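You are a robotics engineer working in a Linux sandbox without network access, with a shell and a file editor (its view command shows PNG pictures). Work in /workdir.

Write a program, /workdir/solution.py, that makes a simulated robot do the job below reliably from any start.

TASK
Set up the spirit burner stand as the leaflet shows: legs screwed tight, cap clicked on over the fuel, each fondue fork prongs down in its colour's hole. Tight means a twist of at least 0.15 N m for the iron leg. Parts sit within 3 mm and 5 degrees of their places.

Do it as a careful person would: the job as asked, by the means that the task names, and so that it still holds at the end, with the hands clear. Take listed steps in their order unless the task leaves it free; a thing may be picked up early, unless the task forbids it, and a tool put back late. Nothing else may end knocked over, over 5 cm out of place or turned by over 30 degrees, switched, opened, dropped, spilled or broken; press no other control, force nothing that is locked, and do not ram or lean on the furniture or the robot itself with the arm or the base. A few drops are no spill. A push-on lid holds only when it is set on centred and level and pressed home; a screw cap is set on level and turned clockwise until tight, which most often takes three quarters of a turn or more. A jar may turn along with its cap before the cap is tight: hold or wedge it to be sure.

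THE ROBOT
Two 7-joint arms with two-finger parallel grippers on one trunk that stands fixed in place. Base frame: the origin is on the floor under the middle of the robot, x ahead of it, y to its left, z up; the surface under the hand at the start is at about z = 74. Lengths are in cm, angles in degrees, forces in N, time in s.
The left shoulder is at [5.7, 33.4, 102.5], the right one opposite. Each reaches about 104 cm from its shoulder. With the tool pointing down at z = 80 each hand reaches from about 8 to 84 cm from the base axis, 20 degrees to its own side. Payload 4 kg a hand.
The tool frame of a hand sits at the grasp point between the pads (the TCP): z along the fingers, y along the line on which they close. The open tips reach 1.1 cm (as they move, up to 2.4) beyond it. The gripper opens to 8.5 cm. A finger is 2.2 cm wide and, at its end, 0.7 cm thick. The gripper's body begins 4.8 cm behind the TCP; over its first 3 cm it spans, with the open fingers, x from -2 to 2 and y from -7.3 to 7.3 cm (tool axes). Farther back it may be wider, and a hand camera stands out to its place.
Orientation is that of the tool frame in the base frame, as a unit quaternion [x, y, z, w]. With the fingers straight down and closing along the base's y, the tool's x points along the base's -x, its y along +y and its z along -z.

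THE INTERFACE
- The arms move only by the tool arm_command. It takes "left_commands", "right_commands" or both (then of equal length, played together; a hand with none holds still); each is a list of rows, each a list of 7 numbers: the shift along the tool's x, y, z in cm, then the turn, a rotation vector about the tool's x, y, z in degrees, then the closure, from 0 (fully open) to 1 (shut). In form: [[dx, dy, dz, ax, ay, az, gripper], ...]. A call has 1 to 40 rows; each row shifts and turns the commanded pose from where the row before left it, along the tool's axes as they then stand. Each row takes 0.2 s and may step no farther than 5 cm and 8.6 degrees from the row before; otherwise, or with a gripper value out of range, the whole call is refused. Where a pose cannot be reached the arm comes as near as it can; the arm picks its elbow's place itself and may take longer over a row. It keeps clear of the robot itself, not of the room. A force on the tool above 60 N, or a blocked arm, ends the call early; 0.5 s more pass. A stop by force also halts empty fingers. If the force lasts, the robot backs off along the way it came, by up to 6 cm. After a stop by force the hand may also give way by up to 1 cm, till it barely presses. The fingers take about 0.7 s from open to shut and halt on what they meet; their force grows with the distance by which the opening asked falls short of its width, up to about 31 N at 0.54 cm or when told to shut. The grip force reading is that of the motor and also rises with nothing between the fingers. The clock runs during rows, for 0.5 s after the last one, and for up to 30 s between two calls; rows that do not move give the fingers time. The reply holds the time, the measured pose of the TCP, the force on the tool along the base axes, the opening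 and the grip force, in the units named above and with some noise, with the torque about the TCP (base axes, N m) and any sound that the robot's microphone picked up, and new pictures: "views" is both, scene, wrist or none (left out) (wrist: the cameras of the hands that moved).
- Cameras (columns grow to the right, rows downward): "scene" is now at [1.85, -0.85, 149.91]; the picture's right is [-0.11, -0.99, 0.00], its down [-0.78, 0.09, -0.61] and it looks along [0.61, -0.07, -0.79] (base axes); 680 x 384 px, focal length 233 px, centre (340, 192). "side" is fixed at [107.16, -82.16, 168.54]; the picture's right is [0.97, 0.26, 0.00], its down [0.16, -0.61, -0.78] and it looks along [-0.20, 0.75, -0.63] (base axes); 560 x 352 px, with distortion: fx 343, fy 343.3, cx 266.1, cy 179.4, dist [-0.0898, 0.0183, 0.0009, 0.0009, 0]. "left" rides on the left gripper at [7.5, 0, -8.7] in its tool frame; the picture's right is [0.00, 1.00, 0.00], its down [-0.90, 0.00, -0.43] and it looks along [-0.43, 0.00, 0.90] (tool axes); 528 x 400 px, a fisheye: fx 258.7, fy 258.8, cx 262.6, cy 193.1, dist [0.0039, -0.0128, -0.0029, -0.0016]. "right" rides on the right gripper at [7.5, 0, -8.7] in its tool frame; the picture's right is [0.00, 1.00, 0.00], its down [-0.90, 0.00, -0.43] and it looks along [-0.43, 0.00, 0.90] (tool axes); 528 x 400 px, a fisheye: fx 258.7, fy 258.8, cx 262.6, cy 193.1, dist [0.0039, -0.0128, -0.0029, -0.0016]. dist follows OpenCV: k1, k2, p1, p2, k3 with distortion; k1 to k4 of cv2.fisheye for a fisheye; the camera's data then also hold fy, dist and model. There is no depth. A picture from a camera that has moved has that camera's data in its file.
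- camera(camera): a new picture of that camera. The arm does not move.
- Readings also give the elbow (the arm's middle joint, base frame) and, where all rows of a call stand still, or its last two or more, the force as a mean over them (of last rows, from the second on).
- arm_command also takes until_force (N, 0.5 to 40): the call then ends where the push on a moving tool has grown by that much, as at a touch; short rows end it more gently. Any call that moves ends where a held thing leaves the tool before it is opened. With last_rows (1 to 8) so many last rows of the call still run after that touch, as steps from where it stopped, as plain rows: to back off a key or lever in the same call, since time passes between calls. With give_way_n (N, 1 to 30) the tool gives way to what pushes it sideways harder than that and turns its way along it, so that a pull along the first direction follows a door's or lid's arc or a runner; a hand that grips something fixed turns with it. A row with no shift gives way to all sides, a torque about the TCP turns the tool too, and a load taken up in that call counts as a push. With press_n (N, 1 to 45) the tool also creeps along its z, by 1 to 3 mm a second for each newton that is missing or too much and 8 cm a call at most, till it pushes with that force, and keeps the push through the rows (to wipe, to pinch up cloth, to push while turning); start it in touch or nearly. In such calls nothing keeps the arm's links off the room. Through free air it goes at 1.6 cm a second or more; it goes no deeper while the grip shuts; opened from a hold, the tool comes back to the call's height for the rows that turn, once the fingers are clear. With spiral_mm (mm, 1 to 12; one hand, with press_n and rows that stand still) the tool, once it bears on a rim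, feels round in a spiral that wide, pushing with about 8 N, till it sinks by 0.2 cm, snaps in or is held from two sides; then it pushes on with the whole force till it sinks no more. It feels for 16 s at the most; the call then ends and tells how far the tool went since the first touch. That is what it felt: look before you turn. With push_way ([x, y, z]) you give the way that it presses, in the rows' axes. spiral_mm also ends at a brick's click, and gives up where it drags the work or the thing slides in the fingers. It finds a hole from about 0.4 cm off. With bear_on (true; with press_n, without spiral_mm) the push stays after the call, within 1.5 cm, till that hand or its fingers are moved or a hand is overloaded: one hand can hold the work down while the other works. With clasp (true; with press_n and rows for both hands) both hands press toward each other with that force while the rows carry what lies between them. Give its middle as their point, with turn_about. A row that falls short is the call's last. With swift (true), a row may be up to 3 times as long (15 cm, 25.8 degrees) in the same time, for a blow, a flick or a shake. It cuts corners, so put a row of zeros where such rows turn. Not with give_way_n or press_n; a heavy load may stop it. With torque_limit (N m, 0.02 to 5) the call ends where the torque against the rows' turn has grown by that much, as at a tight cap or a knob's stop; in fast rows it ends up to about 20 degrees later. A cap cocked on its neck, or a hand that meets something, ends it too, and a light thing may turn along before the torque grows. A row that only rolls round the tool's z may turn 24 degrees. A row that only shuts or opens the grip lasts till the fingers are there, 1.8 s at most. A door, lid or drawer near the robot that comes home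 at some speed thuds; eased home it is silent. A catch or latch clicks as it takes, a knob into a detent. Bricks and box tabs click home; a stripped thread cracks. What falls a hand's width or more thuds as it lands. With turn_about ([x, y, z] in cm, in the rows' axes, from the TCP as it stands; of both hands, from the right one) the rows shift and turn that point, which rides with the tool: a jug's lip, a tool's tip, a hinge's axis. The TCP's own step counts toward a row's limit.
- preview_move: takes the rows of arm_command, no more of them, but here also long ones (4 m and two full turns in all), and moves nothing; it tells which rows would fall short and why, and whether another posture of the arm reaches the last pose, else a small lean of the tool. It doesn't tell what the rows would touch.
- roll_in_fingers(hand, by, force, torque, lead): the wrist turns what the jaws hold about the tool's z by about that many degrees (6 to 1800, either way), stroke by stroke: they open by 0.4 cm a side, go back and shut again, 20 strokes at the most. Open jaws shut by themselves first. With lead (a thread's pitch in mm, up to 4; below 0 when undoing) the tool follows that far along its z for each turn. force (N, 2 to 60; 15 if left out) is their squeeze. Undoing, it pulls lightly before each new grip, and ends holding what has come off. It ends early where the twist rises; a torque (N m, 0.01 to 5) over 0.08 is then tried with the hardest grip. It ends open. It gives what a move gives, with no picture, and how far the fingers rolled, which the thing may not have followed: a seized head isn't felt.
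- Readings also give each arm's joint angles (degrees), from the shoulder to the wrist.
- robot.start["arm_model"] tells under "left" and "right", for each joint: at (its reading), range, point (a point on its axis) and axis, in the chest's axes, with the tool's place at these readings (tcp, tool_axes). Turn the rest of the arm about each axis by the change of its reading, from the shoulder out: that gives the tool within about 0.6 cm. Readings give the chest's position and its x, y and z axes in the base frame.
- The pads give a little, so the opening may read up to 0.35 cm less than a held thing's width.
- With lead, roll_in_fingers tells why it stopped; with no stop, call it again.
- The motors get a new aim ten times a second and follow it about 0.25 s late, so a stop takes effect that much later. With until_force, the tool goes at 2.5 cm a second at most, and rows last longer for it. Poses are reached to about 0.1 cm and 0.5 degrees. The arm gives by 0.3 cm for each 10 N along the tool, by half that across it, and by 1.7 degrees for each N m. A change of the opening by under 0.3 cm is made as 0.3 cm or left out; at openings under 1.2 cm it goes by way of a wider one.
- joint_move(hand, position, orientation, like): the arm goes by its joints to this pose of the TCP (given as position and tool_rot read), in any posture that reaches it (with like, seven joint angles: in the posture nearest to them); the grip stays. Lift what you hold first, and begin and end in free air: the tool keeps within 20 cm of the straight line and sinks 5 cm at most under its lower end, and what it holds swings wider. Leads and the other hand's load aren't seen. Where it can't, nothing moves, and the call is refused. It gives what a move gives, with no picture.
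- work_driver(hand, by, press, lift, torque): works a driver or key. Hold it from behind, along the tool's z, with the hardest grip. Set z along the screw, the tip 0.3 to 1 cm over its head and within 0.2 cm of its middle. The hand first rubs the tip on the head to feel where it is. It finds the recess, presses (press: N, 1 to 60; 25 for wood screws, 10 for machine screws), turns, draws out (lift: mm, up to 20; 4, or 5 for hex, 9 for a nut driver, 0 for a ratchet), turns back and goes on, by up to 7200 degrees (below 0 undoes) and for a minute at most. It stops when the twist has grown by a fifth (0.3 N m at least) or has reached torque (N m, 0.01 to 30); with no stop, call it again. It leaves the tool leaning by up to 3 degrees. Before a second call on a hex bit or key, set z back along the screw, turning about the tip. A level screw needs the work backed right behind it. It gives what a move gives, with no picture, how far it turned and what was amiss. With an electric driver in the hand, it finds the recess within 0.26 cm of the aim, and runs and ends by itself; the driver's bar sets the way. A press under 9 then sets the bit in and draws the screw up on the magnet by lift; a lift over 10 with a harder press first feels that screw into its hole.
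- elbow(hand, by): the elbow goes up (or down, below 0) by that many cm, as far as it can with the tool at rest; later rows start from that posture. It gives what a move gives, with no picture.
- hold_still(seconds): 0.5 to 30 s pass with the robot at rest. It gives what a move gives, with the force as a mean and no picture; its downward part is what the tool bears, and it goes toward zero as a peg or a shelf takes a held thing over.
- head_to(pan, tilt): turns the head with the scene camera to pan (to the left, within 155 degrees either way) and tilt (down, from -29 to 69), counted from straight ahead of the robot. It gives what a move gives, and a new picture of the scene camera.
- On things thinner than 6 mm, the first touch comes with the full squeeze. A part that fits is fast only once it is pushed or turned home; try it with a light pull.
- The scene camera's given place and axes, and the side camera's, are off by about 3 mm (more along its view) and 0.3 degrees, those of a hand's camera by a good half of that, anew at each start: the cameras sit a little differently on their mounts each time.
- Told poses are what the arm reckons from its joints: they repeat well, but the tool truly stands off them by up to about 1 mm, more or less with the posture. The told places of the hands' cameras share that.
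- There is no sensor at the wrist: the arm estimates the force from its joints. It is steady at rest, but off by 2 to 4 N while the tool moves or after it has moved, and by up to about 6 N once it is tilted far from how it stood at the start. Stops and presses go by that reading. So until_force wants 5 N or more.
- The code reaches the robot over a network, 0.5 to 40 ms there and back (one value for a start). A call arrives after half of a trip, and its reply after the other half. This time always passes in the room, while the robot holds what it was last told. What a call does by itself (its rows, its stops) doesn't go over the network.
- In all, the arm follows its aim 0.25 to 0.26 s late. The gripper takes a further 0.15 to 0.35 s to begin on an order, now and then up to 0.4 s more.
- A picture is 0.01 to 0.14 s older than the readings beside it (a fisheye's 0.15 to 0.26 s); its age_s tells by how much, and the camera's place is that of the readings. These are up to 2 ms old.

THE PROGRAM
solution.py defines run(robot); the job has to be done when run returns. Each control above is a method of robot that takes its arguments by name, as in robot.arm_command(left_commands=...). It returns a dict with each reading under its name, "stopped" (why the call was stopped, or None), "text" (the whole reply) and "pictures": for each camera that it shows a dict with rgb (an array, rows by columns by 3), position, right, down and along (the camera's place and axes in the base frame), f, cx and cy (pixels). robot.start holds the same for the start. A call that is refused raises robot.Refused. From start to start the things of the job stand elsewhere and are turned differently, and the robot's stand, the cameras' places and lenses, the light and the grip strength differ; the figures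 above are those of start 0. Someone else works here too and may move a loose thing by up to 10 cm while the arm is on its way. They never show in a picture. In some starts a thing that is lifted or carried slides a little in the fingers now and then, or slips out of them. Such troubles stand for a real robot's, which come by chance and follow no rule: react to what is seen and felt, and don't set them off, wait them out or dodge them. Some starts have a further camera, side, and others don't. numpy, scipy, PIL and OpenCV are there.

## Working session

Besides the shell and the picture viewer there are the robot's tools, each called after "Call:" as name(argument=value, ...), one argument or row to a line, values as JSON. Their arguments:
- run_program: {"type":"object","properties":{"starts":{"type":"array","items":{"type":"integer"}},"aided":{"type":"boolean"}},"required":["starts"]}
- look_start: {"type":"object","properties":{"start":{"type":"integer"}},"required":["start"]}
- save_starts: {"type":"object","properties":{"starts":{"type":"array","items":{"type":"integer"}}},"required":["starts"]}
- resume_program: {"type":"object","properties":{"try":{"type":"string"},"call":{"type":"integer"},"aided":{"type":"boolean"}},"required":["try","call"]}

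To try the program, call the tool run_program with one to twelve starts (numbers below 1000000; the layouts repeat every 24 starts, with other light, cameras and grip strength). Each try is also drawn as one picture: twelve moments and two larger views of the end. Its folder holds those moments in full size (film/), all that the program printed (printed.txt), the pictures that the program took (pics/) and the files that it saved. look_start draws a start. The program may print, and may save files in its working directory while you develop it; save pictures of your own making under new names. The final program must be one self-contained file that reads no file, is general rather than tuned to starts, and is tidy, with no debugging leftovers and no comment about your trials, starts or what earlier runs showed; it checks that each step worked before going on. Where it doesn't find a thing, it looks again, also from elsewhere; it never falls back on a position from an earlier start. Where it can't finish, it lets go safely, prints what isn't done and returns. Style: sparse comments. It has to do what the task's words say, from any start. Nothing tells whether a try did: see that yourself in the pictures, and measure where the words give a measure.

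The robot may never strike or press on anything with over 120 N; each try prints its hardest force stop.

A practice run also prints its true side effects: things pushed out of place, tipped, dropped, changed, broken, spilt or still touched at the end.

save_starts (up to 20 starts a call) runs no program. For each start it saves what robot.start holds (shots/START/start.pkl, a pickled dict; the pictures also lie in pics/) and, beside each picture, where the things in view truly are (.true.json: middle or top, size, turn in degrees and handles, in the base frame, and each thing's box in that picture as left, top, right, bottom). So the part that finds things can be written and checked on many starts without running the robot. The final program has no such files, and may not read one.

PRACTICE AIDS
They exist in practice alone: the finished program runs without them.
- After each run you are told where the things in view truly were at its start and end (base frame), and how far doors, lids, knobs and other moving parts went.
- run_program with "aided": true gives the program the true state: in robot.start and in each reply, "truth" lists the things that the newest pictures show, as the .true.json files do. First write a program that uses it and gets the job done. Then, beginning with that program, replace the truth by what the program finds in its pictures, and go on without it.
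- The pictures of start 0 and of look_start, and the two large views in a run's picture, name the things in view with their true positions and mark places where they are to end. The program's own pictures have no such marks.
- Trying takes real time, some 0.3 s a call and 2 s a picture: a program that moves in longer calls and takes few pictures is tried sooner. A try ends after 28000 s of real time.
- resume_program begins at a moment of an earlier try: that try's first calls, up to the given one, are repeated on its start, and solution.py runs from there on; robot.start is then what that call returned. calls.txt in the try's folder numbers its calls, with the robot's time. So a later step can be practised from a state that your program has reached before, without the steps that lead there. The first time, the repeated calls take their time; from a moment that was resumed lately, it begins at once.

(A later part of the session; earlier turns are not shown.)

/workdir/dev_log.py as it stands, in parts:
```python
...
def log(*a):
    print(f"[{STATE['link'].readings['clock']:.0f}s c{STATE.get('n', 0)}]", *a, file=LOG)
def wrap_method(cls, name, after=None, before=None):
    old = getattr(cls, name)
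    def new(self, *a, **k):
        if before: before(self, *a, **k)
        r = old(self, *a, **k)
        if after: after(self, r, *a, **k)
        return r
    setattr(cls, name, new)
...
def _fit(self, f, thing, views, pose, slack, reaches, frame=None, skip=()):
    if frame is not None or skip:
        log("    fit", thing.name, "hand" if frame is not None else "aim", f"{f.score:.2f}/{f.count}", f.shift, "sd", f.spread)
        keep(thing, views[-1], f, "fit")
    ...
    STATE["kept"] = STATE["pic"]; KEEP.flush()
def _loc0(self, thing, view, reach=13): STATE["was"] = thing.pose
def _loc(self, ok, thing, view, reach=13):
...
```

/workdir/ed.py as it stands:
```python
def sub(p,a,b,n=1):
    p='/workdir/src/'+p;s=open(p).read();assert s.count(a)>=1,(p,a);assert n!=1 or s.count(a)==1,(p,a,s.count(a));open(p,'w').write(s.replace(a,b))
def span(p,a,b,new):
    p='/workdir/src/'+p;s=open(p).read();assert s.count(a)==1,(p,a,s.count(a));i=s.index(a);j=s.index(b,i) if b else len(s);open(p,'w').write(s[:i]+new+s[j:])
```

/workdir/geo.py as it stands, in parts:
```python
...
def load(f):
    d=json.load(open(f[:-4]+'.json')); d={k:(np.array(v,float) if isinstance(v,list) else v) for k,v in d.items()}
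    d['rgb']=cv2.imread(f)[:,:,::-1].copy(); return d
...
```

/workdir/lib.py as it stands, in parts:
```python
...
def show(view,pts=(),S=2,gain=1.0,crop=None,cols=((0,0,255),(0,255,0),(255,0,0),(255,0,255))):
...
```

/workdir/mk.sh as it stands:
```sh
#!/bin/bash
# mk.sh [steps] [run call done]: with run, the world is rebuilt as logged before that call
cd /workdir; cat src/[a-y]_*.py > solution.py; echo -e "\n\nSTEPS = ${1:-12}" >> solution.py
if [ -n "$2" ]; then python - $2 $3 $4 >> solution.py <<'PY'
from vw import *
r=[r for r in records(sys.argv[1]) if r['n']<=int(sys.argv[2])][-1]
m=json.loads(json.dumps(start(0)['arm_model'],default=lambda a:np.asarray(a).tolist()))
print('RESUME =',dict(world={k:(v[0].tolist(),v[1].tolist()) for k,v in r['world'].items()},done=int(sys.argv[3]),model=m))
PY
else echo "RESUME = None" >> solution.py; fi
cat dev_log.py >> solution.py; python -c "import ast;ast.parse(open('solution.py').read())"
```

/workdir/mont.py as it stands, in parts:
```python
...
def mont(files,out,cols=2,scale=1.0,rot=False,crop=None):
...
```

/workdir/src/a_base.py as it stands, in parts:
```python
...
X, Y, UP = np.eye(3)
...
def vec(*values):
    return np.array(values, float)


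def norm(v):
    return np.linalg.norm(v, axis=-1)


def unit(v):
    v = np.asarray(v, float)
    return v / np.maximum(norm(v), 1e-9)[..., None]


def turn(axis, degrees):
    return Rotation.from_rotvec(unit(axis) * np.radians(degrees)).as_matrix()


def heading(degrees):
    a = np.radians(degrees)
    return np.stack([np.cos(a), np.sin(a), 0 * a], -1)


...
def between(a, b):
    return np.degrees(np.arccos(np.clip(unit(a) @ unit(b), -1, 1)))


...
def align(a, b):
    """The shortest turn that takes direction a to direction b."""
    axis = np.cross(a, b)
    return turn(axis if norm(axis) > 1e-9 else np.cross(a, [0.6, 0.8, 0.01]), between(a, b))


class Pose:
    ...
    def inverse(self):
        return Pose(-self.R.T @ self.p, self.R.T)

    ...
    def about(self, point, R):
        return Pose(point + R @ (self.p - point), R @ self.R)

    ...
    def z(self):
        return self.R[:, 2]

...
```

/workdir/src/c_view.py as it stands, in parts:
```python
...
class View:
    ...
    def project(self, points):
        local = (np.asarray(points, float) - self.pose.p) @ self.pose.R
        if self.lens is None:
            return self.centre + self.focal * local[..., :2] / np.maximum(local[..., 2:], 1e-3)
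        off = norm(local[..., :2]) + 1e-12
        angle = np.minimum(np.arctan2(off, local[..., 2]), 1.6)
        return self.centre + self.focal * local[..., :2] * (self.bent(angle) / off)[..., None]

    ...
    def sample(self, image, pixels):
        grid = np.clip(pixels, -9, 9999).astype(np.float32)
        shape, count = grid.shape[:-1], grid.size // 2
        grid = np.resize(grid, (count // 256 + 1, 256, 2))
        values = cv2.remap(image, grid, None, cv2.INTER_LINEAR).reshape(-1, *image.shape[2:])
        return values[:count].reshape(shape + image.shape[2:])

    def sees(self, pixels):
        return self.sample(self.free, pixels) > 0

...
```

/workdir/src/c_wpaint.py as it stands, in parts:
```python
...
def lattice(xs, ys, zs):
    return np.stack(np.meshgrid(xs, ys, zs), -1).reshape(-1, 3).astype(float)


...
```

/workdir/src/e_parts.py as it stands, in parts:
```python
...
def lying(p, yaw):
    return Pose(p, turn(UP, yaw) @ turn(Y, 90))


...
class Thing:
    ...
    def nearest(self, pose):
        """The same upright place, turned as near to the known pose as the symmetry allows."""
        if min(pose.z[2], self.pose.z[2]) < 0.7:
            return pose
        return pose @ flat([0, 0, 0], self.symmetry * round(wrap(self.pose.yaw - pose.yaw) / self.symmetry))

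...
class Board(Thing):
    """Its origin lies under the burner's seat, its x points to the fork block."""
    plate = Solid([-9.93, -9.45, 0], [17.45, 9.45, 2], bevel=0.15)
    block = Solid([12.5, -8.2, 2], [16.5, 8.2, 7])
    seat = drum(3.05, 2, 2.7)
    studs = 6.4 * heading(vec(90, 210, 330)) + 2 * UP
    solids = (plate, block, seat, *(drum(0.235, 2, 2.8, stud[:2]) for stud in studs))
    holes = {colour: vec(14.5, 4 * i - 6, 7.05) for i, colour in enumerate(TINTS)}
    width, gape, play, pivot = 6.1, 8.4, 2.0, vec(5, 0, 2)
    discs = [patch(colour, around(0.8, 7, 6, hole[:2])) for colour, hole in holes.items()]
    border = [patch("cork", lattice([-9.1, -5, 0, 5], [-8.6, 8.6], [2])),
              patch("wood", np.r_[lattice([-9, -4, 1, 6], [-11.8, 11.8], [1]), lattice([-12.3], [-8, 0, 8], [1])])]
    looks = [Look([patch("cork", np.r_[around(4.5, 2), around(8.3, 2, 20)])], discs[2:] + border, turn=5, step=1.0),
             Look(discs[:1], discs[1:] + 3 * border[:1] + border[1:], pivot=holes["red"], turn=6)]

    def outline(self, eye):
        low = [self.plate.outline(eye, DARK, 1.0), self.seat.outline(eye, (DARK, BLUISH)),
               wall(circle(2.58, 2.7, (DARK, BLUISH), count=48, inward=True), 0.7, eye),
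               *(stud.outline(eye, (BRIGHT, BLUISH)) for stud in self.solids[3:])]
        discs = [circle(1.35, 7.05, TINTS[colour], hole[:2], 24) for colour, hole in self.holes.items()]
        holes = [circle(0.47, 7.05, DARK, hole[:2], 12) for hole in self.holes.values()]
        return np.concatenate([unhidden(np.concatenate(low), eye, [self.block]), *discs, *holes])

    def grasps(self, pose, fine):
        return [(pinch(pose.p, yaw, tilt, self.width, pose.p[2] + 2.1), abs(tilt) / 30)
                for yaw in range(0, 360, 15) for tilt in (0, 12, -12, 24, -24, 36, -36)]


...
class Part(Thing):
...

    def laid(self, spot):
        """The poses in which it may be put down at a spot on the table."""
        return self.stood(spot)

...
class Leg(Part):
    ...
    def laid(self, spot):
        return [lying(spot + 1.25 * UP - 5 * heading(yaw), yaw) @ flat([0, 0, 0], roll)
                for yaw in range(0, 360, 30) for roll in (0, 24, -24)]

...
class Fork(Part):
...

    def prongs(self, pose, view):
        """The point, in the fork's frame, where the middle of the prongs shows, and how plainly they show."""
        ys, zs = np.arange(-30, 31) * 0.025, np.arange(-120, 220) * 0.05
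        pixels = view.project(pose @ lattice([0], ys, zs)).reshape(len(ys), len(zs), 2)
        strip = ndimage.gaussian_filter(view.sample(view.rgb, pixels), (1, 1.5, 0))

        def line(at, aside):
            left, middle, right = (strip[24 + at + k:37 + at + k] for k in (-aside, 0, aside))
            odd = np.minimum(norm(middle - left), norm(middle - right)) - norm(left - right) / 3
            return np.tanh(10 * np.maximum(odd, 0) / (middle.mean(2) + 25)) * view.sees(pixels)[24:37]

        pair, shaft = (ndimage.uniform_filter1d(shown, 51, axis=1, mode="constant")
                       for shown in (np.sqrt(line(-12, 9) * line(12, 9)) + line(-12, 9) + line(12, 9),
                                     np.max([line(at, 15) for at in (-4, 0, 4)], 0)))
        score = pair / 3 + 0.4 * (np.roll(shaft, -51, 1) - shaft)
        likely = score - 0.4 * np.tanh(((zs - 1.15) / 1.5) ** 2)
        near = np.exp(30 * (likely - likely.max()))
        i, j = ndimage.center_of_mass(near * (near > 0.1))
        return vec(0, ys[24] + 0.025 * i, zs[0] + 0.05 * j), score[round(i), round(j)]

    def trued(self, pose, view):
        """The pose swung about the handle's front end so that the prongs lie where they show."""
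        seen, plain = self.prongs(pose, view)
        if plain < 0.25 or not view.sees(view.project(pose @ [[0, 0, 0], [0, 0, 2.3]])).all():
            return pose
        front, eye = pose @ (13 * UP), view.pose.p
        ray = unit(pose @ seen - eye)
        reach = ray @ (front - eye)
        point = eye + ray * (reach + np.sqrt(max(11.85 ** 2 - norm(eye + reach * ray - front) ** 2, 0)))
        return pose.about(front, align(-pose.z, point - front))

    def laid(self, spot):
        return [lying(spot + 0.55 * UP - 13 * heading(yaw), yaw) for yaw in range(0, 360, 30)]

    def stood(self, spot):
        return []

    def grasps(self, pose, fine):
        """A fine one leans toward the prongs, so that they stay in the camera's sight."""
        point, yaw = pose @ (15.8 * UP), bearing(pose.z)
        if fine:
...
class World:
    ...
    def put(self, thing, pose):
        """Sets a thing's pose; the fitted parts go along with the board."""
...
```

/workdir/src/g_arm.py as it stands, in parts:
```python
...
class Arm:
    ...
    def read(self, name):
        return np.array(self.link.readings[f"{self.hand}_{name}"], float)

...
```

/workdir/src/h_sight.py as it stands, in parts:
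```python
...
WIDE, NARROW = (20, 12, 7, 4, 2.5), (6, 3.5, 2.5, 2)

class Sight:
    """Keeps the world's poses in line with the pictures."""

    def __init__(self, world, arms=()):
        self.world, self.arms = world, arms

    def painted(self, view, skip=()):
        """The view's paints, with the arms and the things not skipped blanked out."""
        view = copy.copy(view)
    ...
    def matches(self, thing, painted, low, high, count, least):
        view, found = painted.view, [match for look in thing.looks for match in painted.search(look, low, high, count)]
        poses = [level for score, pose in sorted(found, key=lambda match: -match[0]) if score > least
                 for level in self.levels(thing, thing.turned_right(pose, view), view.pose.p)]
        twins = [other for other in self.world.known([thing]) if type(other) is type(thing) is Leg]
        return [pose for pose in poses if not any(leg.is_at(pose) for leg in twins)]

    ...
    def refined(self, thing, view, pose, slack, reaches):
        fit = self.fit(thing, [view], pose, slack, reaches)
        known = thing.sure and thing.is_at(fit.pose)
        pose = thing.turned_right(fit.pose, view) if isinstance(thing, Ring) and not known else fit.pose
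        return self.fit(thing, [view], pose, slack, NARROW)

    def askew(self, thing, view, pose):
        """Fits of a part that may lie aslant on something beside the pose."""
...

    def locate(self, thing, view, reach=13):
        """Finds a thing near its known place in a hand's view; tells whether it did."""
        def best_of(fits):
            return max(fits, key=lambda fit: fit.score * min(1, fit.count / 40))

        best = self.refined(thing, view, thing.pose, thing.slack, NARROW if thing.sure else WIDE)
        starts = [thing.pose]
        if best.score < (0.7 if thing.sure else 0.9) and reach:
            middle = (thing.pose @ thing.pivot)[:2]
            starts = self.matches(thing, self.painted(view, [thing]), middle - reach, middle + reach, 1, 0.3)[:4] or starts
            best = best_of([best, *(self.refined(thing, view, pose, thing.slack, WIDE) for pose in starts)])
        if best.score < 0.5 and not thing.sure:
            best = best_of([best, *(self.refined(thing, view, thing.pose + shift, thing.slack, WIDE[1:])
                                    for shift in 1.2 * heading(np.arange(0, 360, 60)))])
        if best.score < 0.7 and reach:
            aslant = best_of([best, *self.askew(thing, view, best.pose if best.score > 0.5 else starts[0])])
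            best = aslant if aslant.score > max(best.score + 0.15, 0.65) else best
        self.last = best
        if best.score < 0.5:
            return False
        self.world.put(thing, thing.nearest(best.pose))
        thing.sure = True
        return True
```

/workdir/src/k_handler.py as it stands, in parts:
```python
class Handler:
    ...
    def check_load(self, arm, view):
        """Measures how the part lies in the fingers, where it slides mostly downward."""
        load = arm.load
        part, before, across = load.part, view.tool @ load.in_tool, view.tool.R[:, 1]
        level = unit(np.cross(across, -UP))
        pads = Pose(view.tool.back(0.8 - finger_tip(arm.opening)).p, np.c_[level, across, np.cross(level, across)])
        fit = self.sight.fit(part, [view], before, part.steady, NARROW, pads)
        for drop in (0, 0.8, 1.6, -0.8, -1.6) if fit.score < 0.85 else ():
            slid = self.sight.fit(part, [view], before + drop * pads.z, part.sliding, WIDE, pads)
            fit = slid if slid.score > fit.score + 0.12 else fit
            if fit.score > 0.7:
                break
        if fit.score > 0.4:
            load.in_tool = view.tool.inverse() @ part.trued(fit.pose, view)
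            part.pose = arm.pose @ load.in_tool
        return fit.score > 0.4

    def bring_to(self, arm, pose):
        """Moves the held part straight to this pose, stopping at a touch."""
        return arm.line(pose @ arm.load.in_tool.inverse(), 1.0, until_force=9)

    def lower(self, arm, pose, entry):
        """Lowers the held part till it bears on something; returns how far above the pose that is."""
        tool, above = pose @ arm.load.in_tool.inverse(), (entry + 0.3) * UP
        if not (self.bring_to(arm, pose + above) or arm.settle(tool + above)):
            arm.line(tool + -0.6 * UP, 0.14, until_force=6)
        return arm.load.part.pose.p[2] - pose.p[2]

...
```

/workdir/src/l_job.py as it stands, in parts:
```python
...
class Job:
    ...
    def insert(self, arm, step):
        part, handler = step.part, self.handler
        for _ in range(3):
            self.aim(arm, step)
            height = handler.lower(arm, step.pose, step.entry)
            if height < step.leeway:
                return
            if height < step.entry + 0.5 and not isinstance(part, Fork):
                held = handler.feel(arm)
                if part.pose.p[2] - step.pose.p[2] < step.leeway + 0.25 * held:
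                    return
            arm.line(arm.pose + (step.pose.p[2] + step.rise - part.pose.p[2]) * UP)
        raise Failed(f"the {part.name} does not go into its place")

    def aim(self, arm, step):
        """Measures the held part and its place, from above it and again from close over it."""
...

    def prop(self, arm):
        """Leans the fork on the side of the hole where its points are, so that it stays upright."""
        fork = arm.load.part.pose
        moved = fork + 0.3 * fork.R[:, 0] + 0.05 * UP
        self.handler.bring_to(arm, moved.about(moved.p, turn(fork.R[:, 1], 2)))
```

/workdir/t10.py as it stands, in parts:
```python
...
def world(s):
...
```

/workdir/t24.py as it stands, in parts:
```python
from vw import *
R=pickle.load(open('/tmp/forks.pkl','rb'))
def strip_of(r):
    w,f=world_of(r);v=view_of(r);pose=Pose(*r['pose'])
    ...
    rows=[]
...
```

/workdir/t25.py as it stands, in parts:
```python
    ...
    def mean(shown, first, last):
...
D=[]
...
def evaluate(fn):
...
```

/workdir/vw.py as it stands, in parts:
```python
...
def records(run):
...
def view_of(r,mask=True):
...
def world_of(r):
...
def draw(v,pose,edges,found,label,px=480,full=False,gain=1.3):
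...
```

View /workdir/v/a.png

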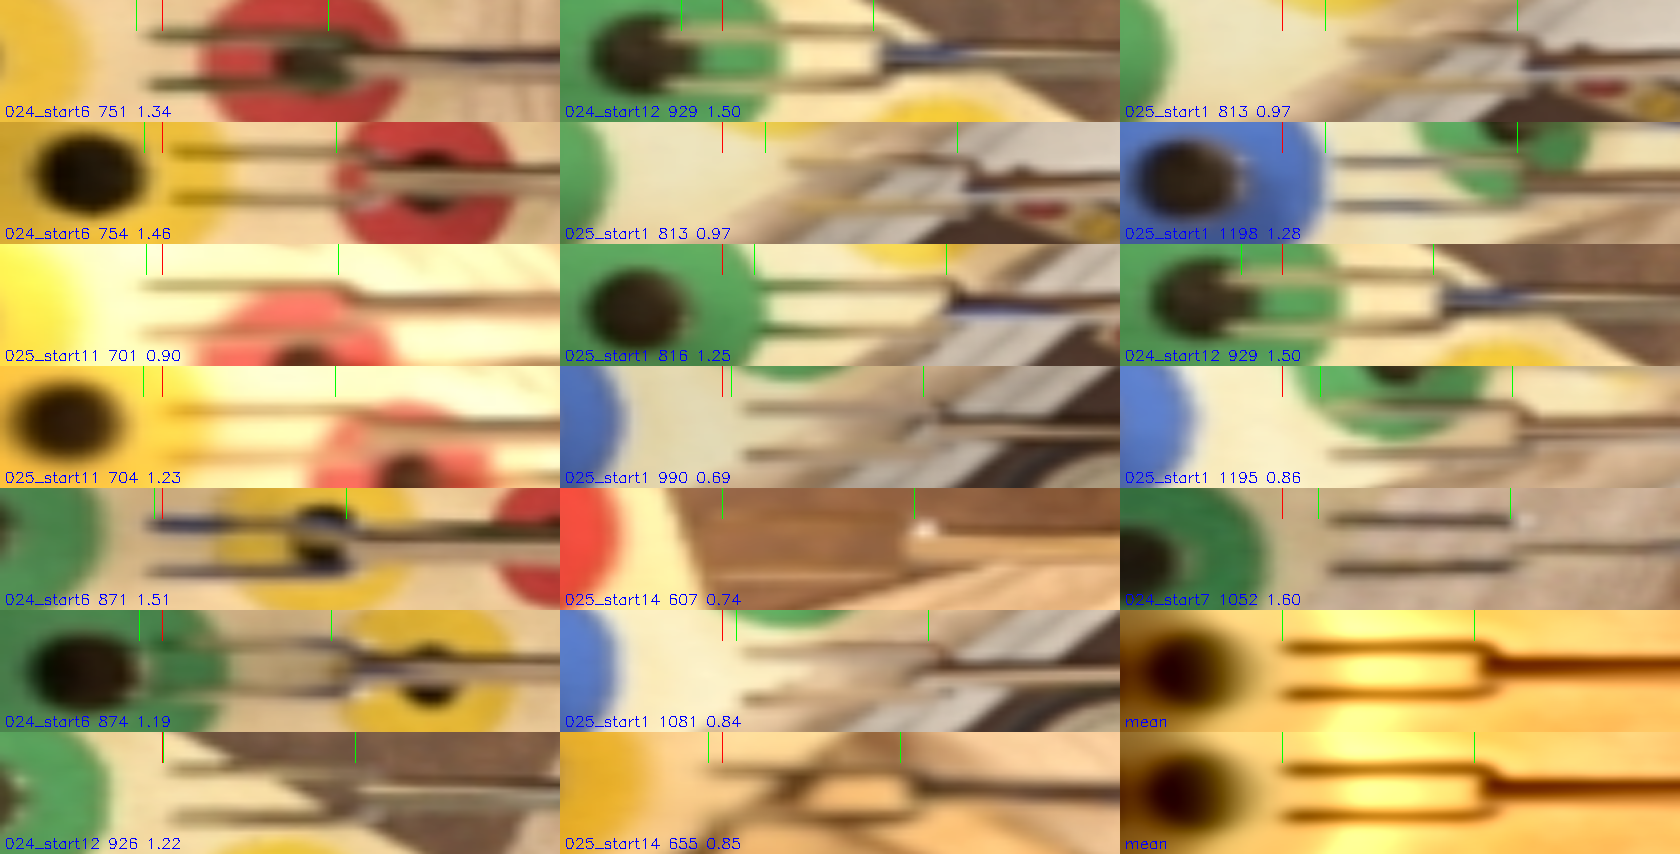

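```bash
cd /workdir && cat > t27.py <<'EOF'
from t25 import *
def prongs(pose, view, L=47, A=1.0, B=0.3, C=0.5, W=3.0, G=3, G2=1.5, S=30, P=0.5):
    ys, zs = np.arange(-30, 31) * 0.025, np.arange(-120, 220) * 0.05
    pixels = view.project(pose @ lattice([0], ys, zs)).reshape(len(ys), len(zs), 2)
    strip = ndimage.gaussian_filter(view.sample(view.rgb, pixels), (1, 1.5, 0))
    strip = np.log(strip + 25) ; seen = view.sees(pixels)[24:37]
    def line(at):
        left, middle, right = (strip[24 + at + k:37 + at + k] for k in (-9, 0, 9))
        return np.maximum(np.minimum(norm(middle - left), norm(middle - right)) - norm(left - right) / 3, 0) * seen
    def rise(shown):
        return 2.5 * W * ndimage.gaussian_filter1d(shown, W, axis=1, order=1)
    a, b = np.tanh(10 * line(-12)), np.tanh(10 * line(12))
    pair = ndimage.uniform_filter1d(np.sqrt(a * b) + a + b, L, axis=1, mode="constant") / 3
    step = np.tanh(G * rise(line(-12))) + np.tanh(G * rise(line(12)))
    bar = np.tanh(G2 * norm(rise(strip[24:37])))
    score = np.roll(pair, -(L // 2), 1) + A * step / 2 + np.roll(C * bar - B * step / 2, -L, 1)
    likely = score - P * np.tanh((zs / 1.5) ** 2)
    near = np.exp(S * (likely - likely.max()))
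    i, j = ndimage.center_of_mass(near * (near > 0.1))
    return vec(0, ys[24] + 0.025 * i, zs[0] + 0.05 * j), score[round(i), round(j)]
if __name__=='__main__':
    base=eval(sys.argv[1])
    for kw in eval(sys.argv[2]):
        o,d=evaluate(lambda p,v,f:prongs(p,v,**{**base,**kw}));print(kw,d[:,1:].std(0),np.percentile(np.abs(d[:,2]),[50,90,97,100]),np.percentile([s for _,s in o],[0,5,50]),np.mean([p for p,_ in o],0))
EOF
python t27.py "{}" "[{},dict(A=.5),dict(A=2,P=.8),dict(B=0),dict(C=0),dict(C=1),dict(W=2),dict(W=5),dict(G=1.5),dict(G=8),dict(G2=4),dict(L=45),dict(L=49)]"
```

```text
{} [0.383 6.272] [ 0.362  1.789  3.842 41.237] [0.264 1.299 2.15 ] [0.    0.014 0.094]
{'A': 0.5} [0.35  1.806] [ 0.315  1.384  2.437 14.742] [0.109 1.112 1.789] [0.    0.012 0.036]
{'A': 2, 'P': 0.8} [0.308 9.402] [ 0.373  3.187  5.1   83.934] [0.075 1.589 2.911] [0.    0.016 0.115]
{'B': 0} [0.338 9.352] [ 0.368  2.064  4.463 84.08 ] [0.687 1.196 1.972] [0.    0.015 0.105]
{'C': 0} [0.307 9.605] [ 0.382  2.691  4.488 86.105] [0.381 0.973 1.811] [0.    0.017 0.105]
{'C': 1} [ 0.565 12.1  ] [ 0.393  1.856 29.412 86.321] [-0.189  1.513  2.517] [0.    0.009 0.156]
{'W': 2} [0.311 1.091] [0.314 1.413 3.292 4.902] [0.193 1.219 2.048] [0.    0.014 0.05 ]
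{'W': 5} [ 0.546 12.642] [ 0.571  1.936 31.386 87.853] [0.159 1.386 2.163] [0.    0.012 0.139]
{'G': 1.5} [0.406 5.567] [ 0.313  1.289  2.149 50.146] [0.945 1.127 1.83 ] [0.    0.013 0.064]
{'G': 8} [0.397 1.283] [0.519 1.619 2.045 7.141] [-0.246  1.566  2.455] [0.    0.011 0.046]
{'G2': 4} [0.414 6.862] [ 0.372  1.752  4.014 46.365] [0.329 1.439 2.263] [0.    0.015 0.084]
{'L': 45} [ 0.462 10.731] [ 0.482  2.178  4.416 88.493] [0.078 1.343 2.092] [0.    0.013 0.156]
{'L': 49} [0.347 9.984] [ 0.251  1.479  3.024 87.392] [0.372 1.271 2.124] [0.    0.014 0.069]
```

```bash
cd /workdir && cat > t28.py <<'EOF'
from t25 import *
o,d=evaluate(lambda p,v,f:prongs(p,v));print('upright',np.median([p for p,_ in o],0))
Z=[]
for r in R:
    pose=Pose(*r['pose'])
    if abs(pose.z[2])<.1 and r['score']>.85:
        v=view_of(r)
        if not v.sees(v.project(pose@[[0,0,-.5],[0,0,2.3]])).all(): continue
        w,f=world_of(r);p,s=prongs(pose,v);p2,s2=f.prongs(pose,v);Z.append((p[1],p[2],s,p2[2]-1.15,s2))
Z=np.array(Z);print(len(Z));print(np.percentile(Z,[0,10,25,50,75,90,100],axis=0))
# scores where there is no fork
N=[]
for r,v,pose,f in D[::2]:
    for s in (-2.2,2.2): N.append(prongs(pose+s*pose.R[:,1],v)[1])
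print(np.percentile(N,[50,90,97,100]))
EOF
python t28.py
```

```text
upright [ 0.     0.018 -0.041]
57
[[-0.054 -0.58   0.862 -0.498  0.707]
 [-0.042 -0.258  1.314 -0.222  0.919]
 [-0.031 -0.204  1.448 -0.14   0.973]
 [-0.005 -0.121  1.569 -0.06   0.996]
 [ 0.017 -0.059  1.629 -0.019  1.011]
 [ 0.04   0.009  1.665  0.029  1.055]
 [ 0.109  0.542  1.726  0.51   1.379]]
[0.211 0.521 0.856 1.292]
```

```bash
cd /workdir && python - <<'EOF'
from ed import *
span('e_parts.py','    def prongs(self, pose, view):','    def laid(self, spot):\n        return [lying(spot + 0.55','''    def prongs(self, pose, view):
        """The point, in the fork's frame, between the points of the prongs as they show, and how plainly they do."""
        ys, zs = np.arange(-30, 31) * 0.025, np.arange(-120, 220) * 0.05
        pixels = view.project(pose @ lattice([0], ys, zs)).reshape(len(ys), len(zs), 2)
        strip = ndimage.gaussian_filter(view.sample(view.rgb, pixels), (1, 1.5, 0))

        def contrast(odd, colour):
            return np.tanh(10 * np.maximum(odd, 0) / (colour.mean(2) + 25)) * view.sees(pixels)[24:37]

        def line(at):
            left, middle, right = (strip[24 + at + k:37 + at + k] for k in (-9, 0, 9))
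            return contrast(np.minimum(norm(middle - left), norm(middle - right)) - norm(left - right) / 3, middle)

        def mean(shown, first, last):
            return np.mean([np.roll(shown, -k, 1) for k in range(first, last)], 0)

        pair, gap = (np.sqrt(line(-12) * line(12)) + line(-12) + line(12)) / 3, strip[24:37]
        ends = mean(pair, -2, 10) - mean(pair, -14, -2) + mean(pair, 34, 46) - mean(pair, 49, 61)
        crotch = contrast(norm(mean(gap, 43, 46) - mean(gap, 47, 50)) / 4, gap)
        score = mean(pair, -2, 46) + 0.3 * ends + 0.2 * crotch
        likely = score - 0.8 * np.tanh((zs / 1.5) ** 2)
        near = np.exp(30 * (likely - likely.max()))
        i, j = ndimage.center_of_mass(near * (near > 0.1))
        return vec(0, ys[24] + 0.025 * i, zs[0] + 0.05 * j), score[round(i), round(j)]

    def trued(self, pose, view):
        """The pose swung about the handle's front end so that the prongs lie where they show."""
        seen, plain = self.prongs(pose, view)
        if plain < 0.6 or not view.sees(view.project(pose @ [[0, 0, -0.3], [0, 0, 2.3]])).all():
            return pose
        front, eye = pose @ (13 * UP), view.pose.p
        ray = unit(pose @ seen - eye)
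        reach = ray @ (front - eye)
        point = eye + ray * (reach + np.sqrt(max(13 ** 2 - norm(eye + reach * ray - front) ** 2, 0)))
        return pose.about(front, align(-pose.z, point - front))

    @property
    def stands(self):
        return self.pose.z[2] > 0.7

    @property
    def slant(self):
        return 45 if self.stands else 8

''')
sub('k_handler.py','''        if fit.score > 0.4:
            load.in_tool = view.tool.inverse() @ part.trued(fit.pose, view)
            part.pose = arm.pose @ load.in_tool
        return fit.score > 0.4
''','''        load.in_tool = view.tool.inverse() @ part.trued(fit.pose if fit.score > 0.4 else before, view)
        part.pose = arm.pose @ load.in_tool
''')
span('h_sight.py','    def locate(self, thing',None,'''    def leaning(self, fork, view):
        """The best fit of a fork that leans on the rim of its hole."""
        rim = Pose(self.world.board.pose @ Board.holes[fork.colour])
        upright = Pose(rim.p - 5 * UP, align(fork.pose.z, UP) @ fork.pose.R)
        starts = [upright.about(rim.p, turn(np.cross(UP, way), 4)) + 0.25 * way for way in heading(np.arange(0, 360, 45))]
        return best_of([self.fit(fork, [view], start, [0.08, 0.08, 0.05, 3, 3, 8], WIDE[1:], rim) for start in starts])

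    def nearby(self, thing, view, reach):
        """The best fit at the known place or, failing that, within reach of it."""
        best = self.refined(thing, view, thing.pose, thing.slack, NARROW if thing.sure else WIDE)
        starts = [thing.pose]
        if best.score < (0.7 if thing.sure else 0.9) and reach:
            middle = (thing.pose @ thing.pivot)[:2]
            starts = self.matches(thing, self.painted(view, [thing]), middle - reach, middle + reach, 1, 0.3)[:4] or starts
            best = best_of([best, *(self.refined(thing, view, pose, thing.slack, WIDE) for pose in starts)])
        if best.score < 0.5 and not thing.sure:
            best = best_of([best, *(self.refined(thing, view, thing.pose + shift, thing.slack, WIDE[1:])
                                    for shift in 1.2 * heading(np.arange(0, 360, 60)))])
        if best.score < 0.7 and reach:
            aslant = best_of([best, *self.askew(thing, view, best.pose if best.score > 0.5 else starts[0])])
            best = aslant if aslant.score > max(best.score + 0.15, 0.65) else best
        return best

    def locate(self, thing, view, reach=13):
        """Finds a thing near its known place in a hand's view; tells whether it did."""
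        fit = self.leaning(thing, view) if isinstance(thing, Fork) and thing.stands else self.nearby(thing, view, reach)
        if fit.score < 0.5:
            return False
        self.world.put(thing, thing.nearest(fit.pose))
        thing.sure = True
        return True
''')
sub('h_sight.py','''class Sight:''','''def best_of(fits):
    return max(fits, key=lambda fit: fit.score * min(1, fit.count / 40))


class Sight:''')
s=open('dev_log.py').read()
s=s.replace('''def _loc0(''','''for _n in ("leaning", "nearby"): wrap_method(Sight, _n, lambda s, r, *a: setattr(s, "last", r))
def _loc0(''').replace("if frame is not None or skip:","if frame is not None and slack[3] != 3 or skip:")
open('dev_log.py','w').write(s)
EOF
cat lib.py | head -30; cat > t29.py <<'EOF'
from vw import *
E=[];ims=[]
for d in sorted(glob.glob('runs/02[45]_*')):
    for r in records(d[5:]):
        if 'fork' in r['name'] and r['kind']=='locate' and r['pose'][1][2,2]>.9:
            w,f=world_of(r);v=view_of(r);t=[t for t in r['truth'] if t['name'].startswith(f.colour)]
            if not t or t[0]['tilt']>20: continue
            f.pose=Pose(*r['pose']);fit=Sight(w).leaning(f,v);c=fit.pose@(11*UP)-t[0]['centre']
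            first=norm(v.pose.p-f.pose@f.pivot)<19
            E.append((first,fit.score,norm(c[:2]),between(fit.pose.z,UP)-t[0]['tilt']))
            if fit.score<.6 or norm(c[:2])>.35: ims.append(draw(v,fit.pose,fit.edges,fit.found,f"{d[5:]} {r['n']} {fit.score:.2f} {norm(c[:2]):.1f} {E[-1][3]:.1f}",320))
E=np.array(E)
for k in (1,0): e=E[E[:,0]==k];print(len(e));print(np.percentile(e[:,1:],[0,10,50,90,100],axis=0))
print(len(ims));mont(ims[:18],'v/a.png',6)
EOF
./mk.sh 12; python t29.py
```

```text
import glob,pickle,json,time,sys,os
for _f in sorted(glob.glob('/workdir/src/[a-y]_*.py')): exec(compile(open(_f).read(),_f,'exec'))
np.set_printoptions(precision=3,suppress=True,linewidth=170)
from mont import mont
from tr import truth
def start(s): return pickle.load(open(f'/workdir/shots/{s}/start.pkl','rb'))
def loadpic(f):
    d=json.load(open(f[:-4]+'.json')); d={k:(np.array(v,float) if isinstance(v,list) else v) for k,v in d.items()}
    d['rgb']=cv2.imread(f)[:,:,::-1].copy(); return d
def show(view,pts=(),S=2,gain=1.0,crop=None,cols=((0,0,255),(0,255,0),(255,0,0),(255,0,255))):
    im=(255*(np.clip(view.rgb,0,255)/255)**(1/gain)).astype(np.uint8)[:,:,::-1]
    im=cv2.resize(im,None,fx=S,fy=S,interpolation=cv2.INTER_CUBIC)
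    for k,P in enumerate(pts):
        for u in (view.project(P) if np.shape(P)[-1]==3 else np.array(P)):
            x,y=np.round((u+.5)*S-.5).astype(int)
            if 0<=x<im.shape[1]-1 and 0<=y<im.shape[0]-1: im[y:y+(2 if S>2 else 1),x:x+(2 if S>2 else 1)]=cols[k%4]
    if crop is not None:
        c,r=crop;x,y=np.clip(np.array(c)-r,0,None).astype(int)*S;im=im[y:y+2*r*S,x:x+2*r*S]
    return im
def true_pose(t):
    c=np.array(t['centre'],float);n=t['name'];yaw=t['yaw']
    if n=='fondue board': return flat(at_height(c,t['foot_top_z'][0]),yaw)@Pose([-3.75,0,0])
    if 'dipping' in n:
        if t['tilt']>45: return lying(c+11*heading(yaw+90),yaw-90)
        return flat(c-11*UP,yaw)
    if n=='iron leg':
        if t['tilt']>45: return lying(c-4.7*heading(yaw),yaw)
        return flat(c-4.7*UP,yaw)
    if n=='fork rest': return flat(at_height(c,74),yaw+90)
    if 'leaflet' in n: return flat(at_height(c,74),yaw-90)@Pose([9.65,0,0])Traceback (most recent call last):
  File "/workdir/t29.py", line 11, in <module>
    if fit.score<.6 or norm(c[:2])>.35: ims.append(draw(v,fit.pose,fit.edges,fit.found,f"{d[5:]} {r['n']} {fit.score:.2f} {norm(c[:2]):.1f} {E[-1][3]:.1f}",320))
                                                                             ^^^^^^^^^
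AttributeError: 'Fit' object has no attribute 'found'. Did you mean: 'count'?
```

View /workdir/v/a.png

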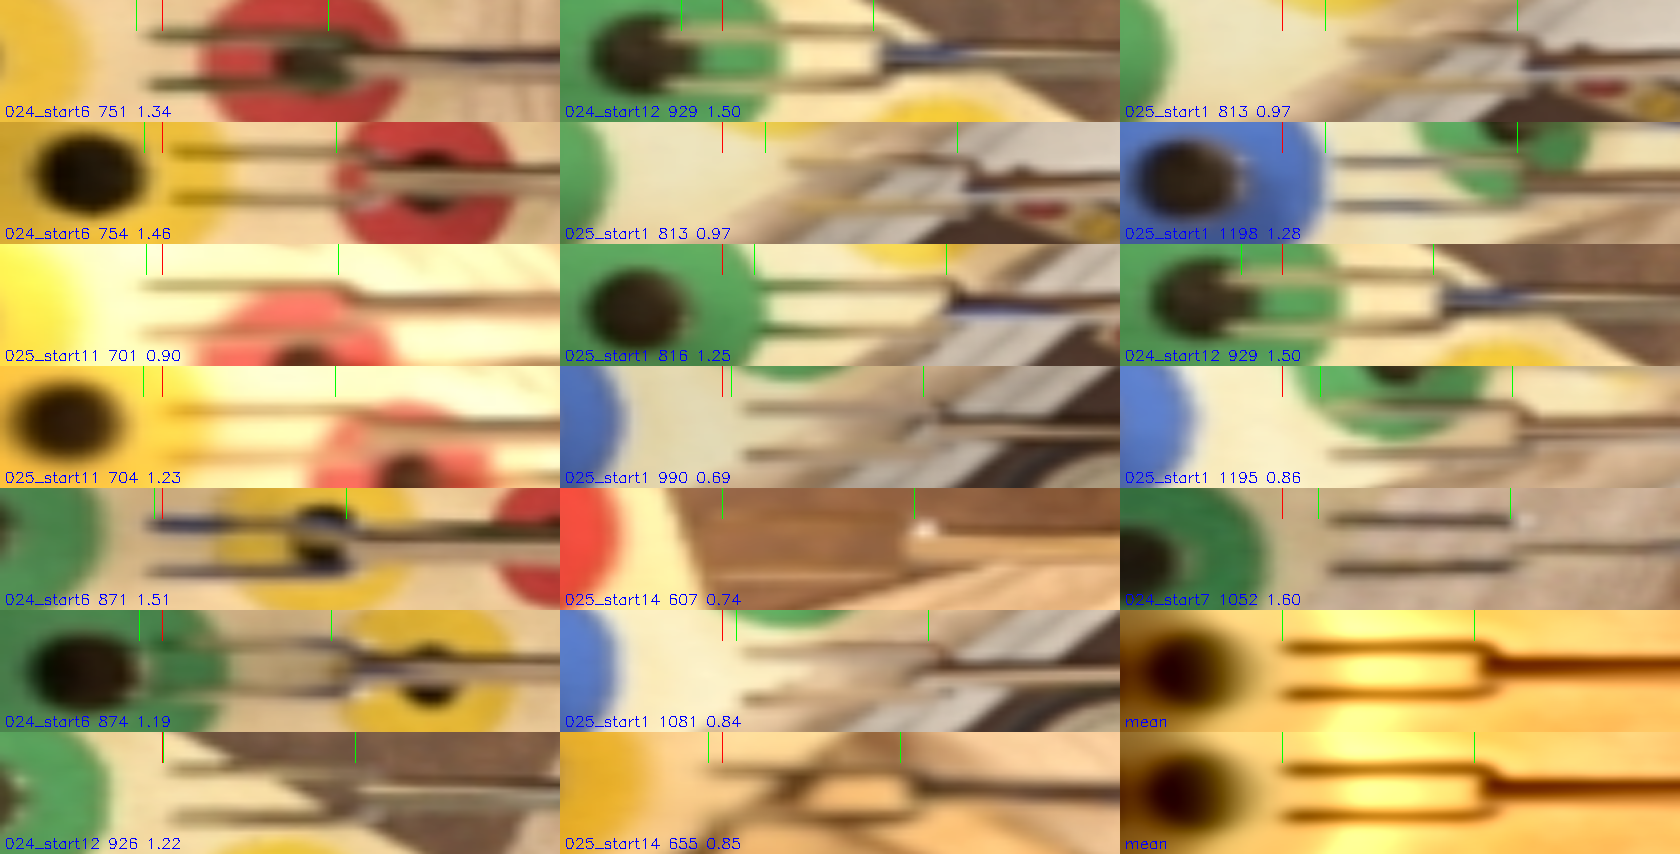

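```bash
cd /workdir && sed -i 's/fit.edges,fit.found,f"{d/fit.edges,getattr(fit,"found",None),f"{d/; s/mont(ims\[:18\]/mont(ims[:12]/' t29.py && python t29.py
```

```text
56
[[ 0.603  0.02  -0.986]
 [ 0.791  0.063 -0.407]
 [ 0.898  0.13   1.652]
 [ 0.978  0.324  3.227]
 [ 0.993  0.496  4.758]]
104
[[ 0.     0.007 -1.274]
 [ 0.63   0.06  -0.568]
 [ 0.885  0.144  0.139]
 [ 0.968  0.364  0.984]
 [ 1.     1.262  3.541]]
20
```

View /workdir/v/a.png

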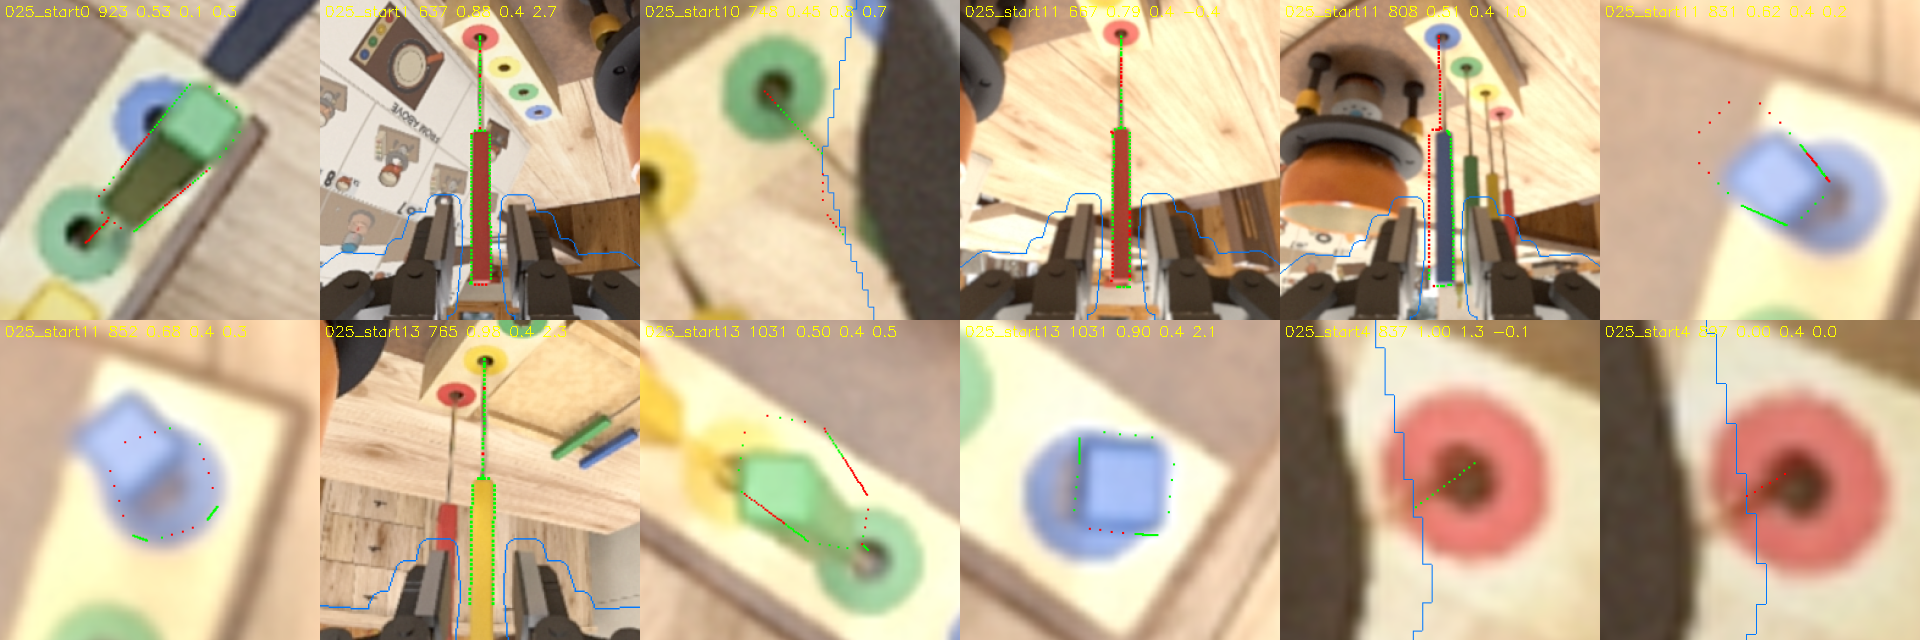

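```bash
cd /workdir && python - <<'EOF'
from ed import *
span('l_job.py','    def prop(self, arm):',None,'''    def prop(self, arm):
        """Leans the fork on the side of the hole where its points are, so that it stays upright."""
        fork = arm.load.part.pose
        propped = fork @ Pose([0.2, 0, 0], turn(Y, 1.5))
        for pose in (fork + 0.4 * UP, propped + 0.4 * UP, propped + 0.05 * UP):
            self.handler.bring_to(arm, pose)
''')
sub('l_job.py','''        for _ in range(3):
            self.aim(arm, step)
            height = handler.lower(arm, step.pose, step.entry)''','''        for beyond in (0, 0, 0.2, -0.2):
            self.aim(arm, step)
            height = handler.lower(arm, step.pose + beyond * unit(np.cross(arm.pose.R[:, 1], UP)), step.entry)''')
sub('e_parts.py','holes = {colour: vec(14.5, 4 * i - 6, 7.05)','holes = {colour: vec(14.5, 4 * i - 6, 7.05)')
EOF
./mk.sh 12
```

```text
(no output)
```

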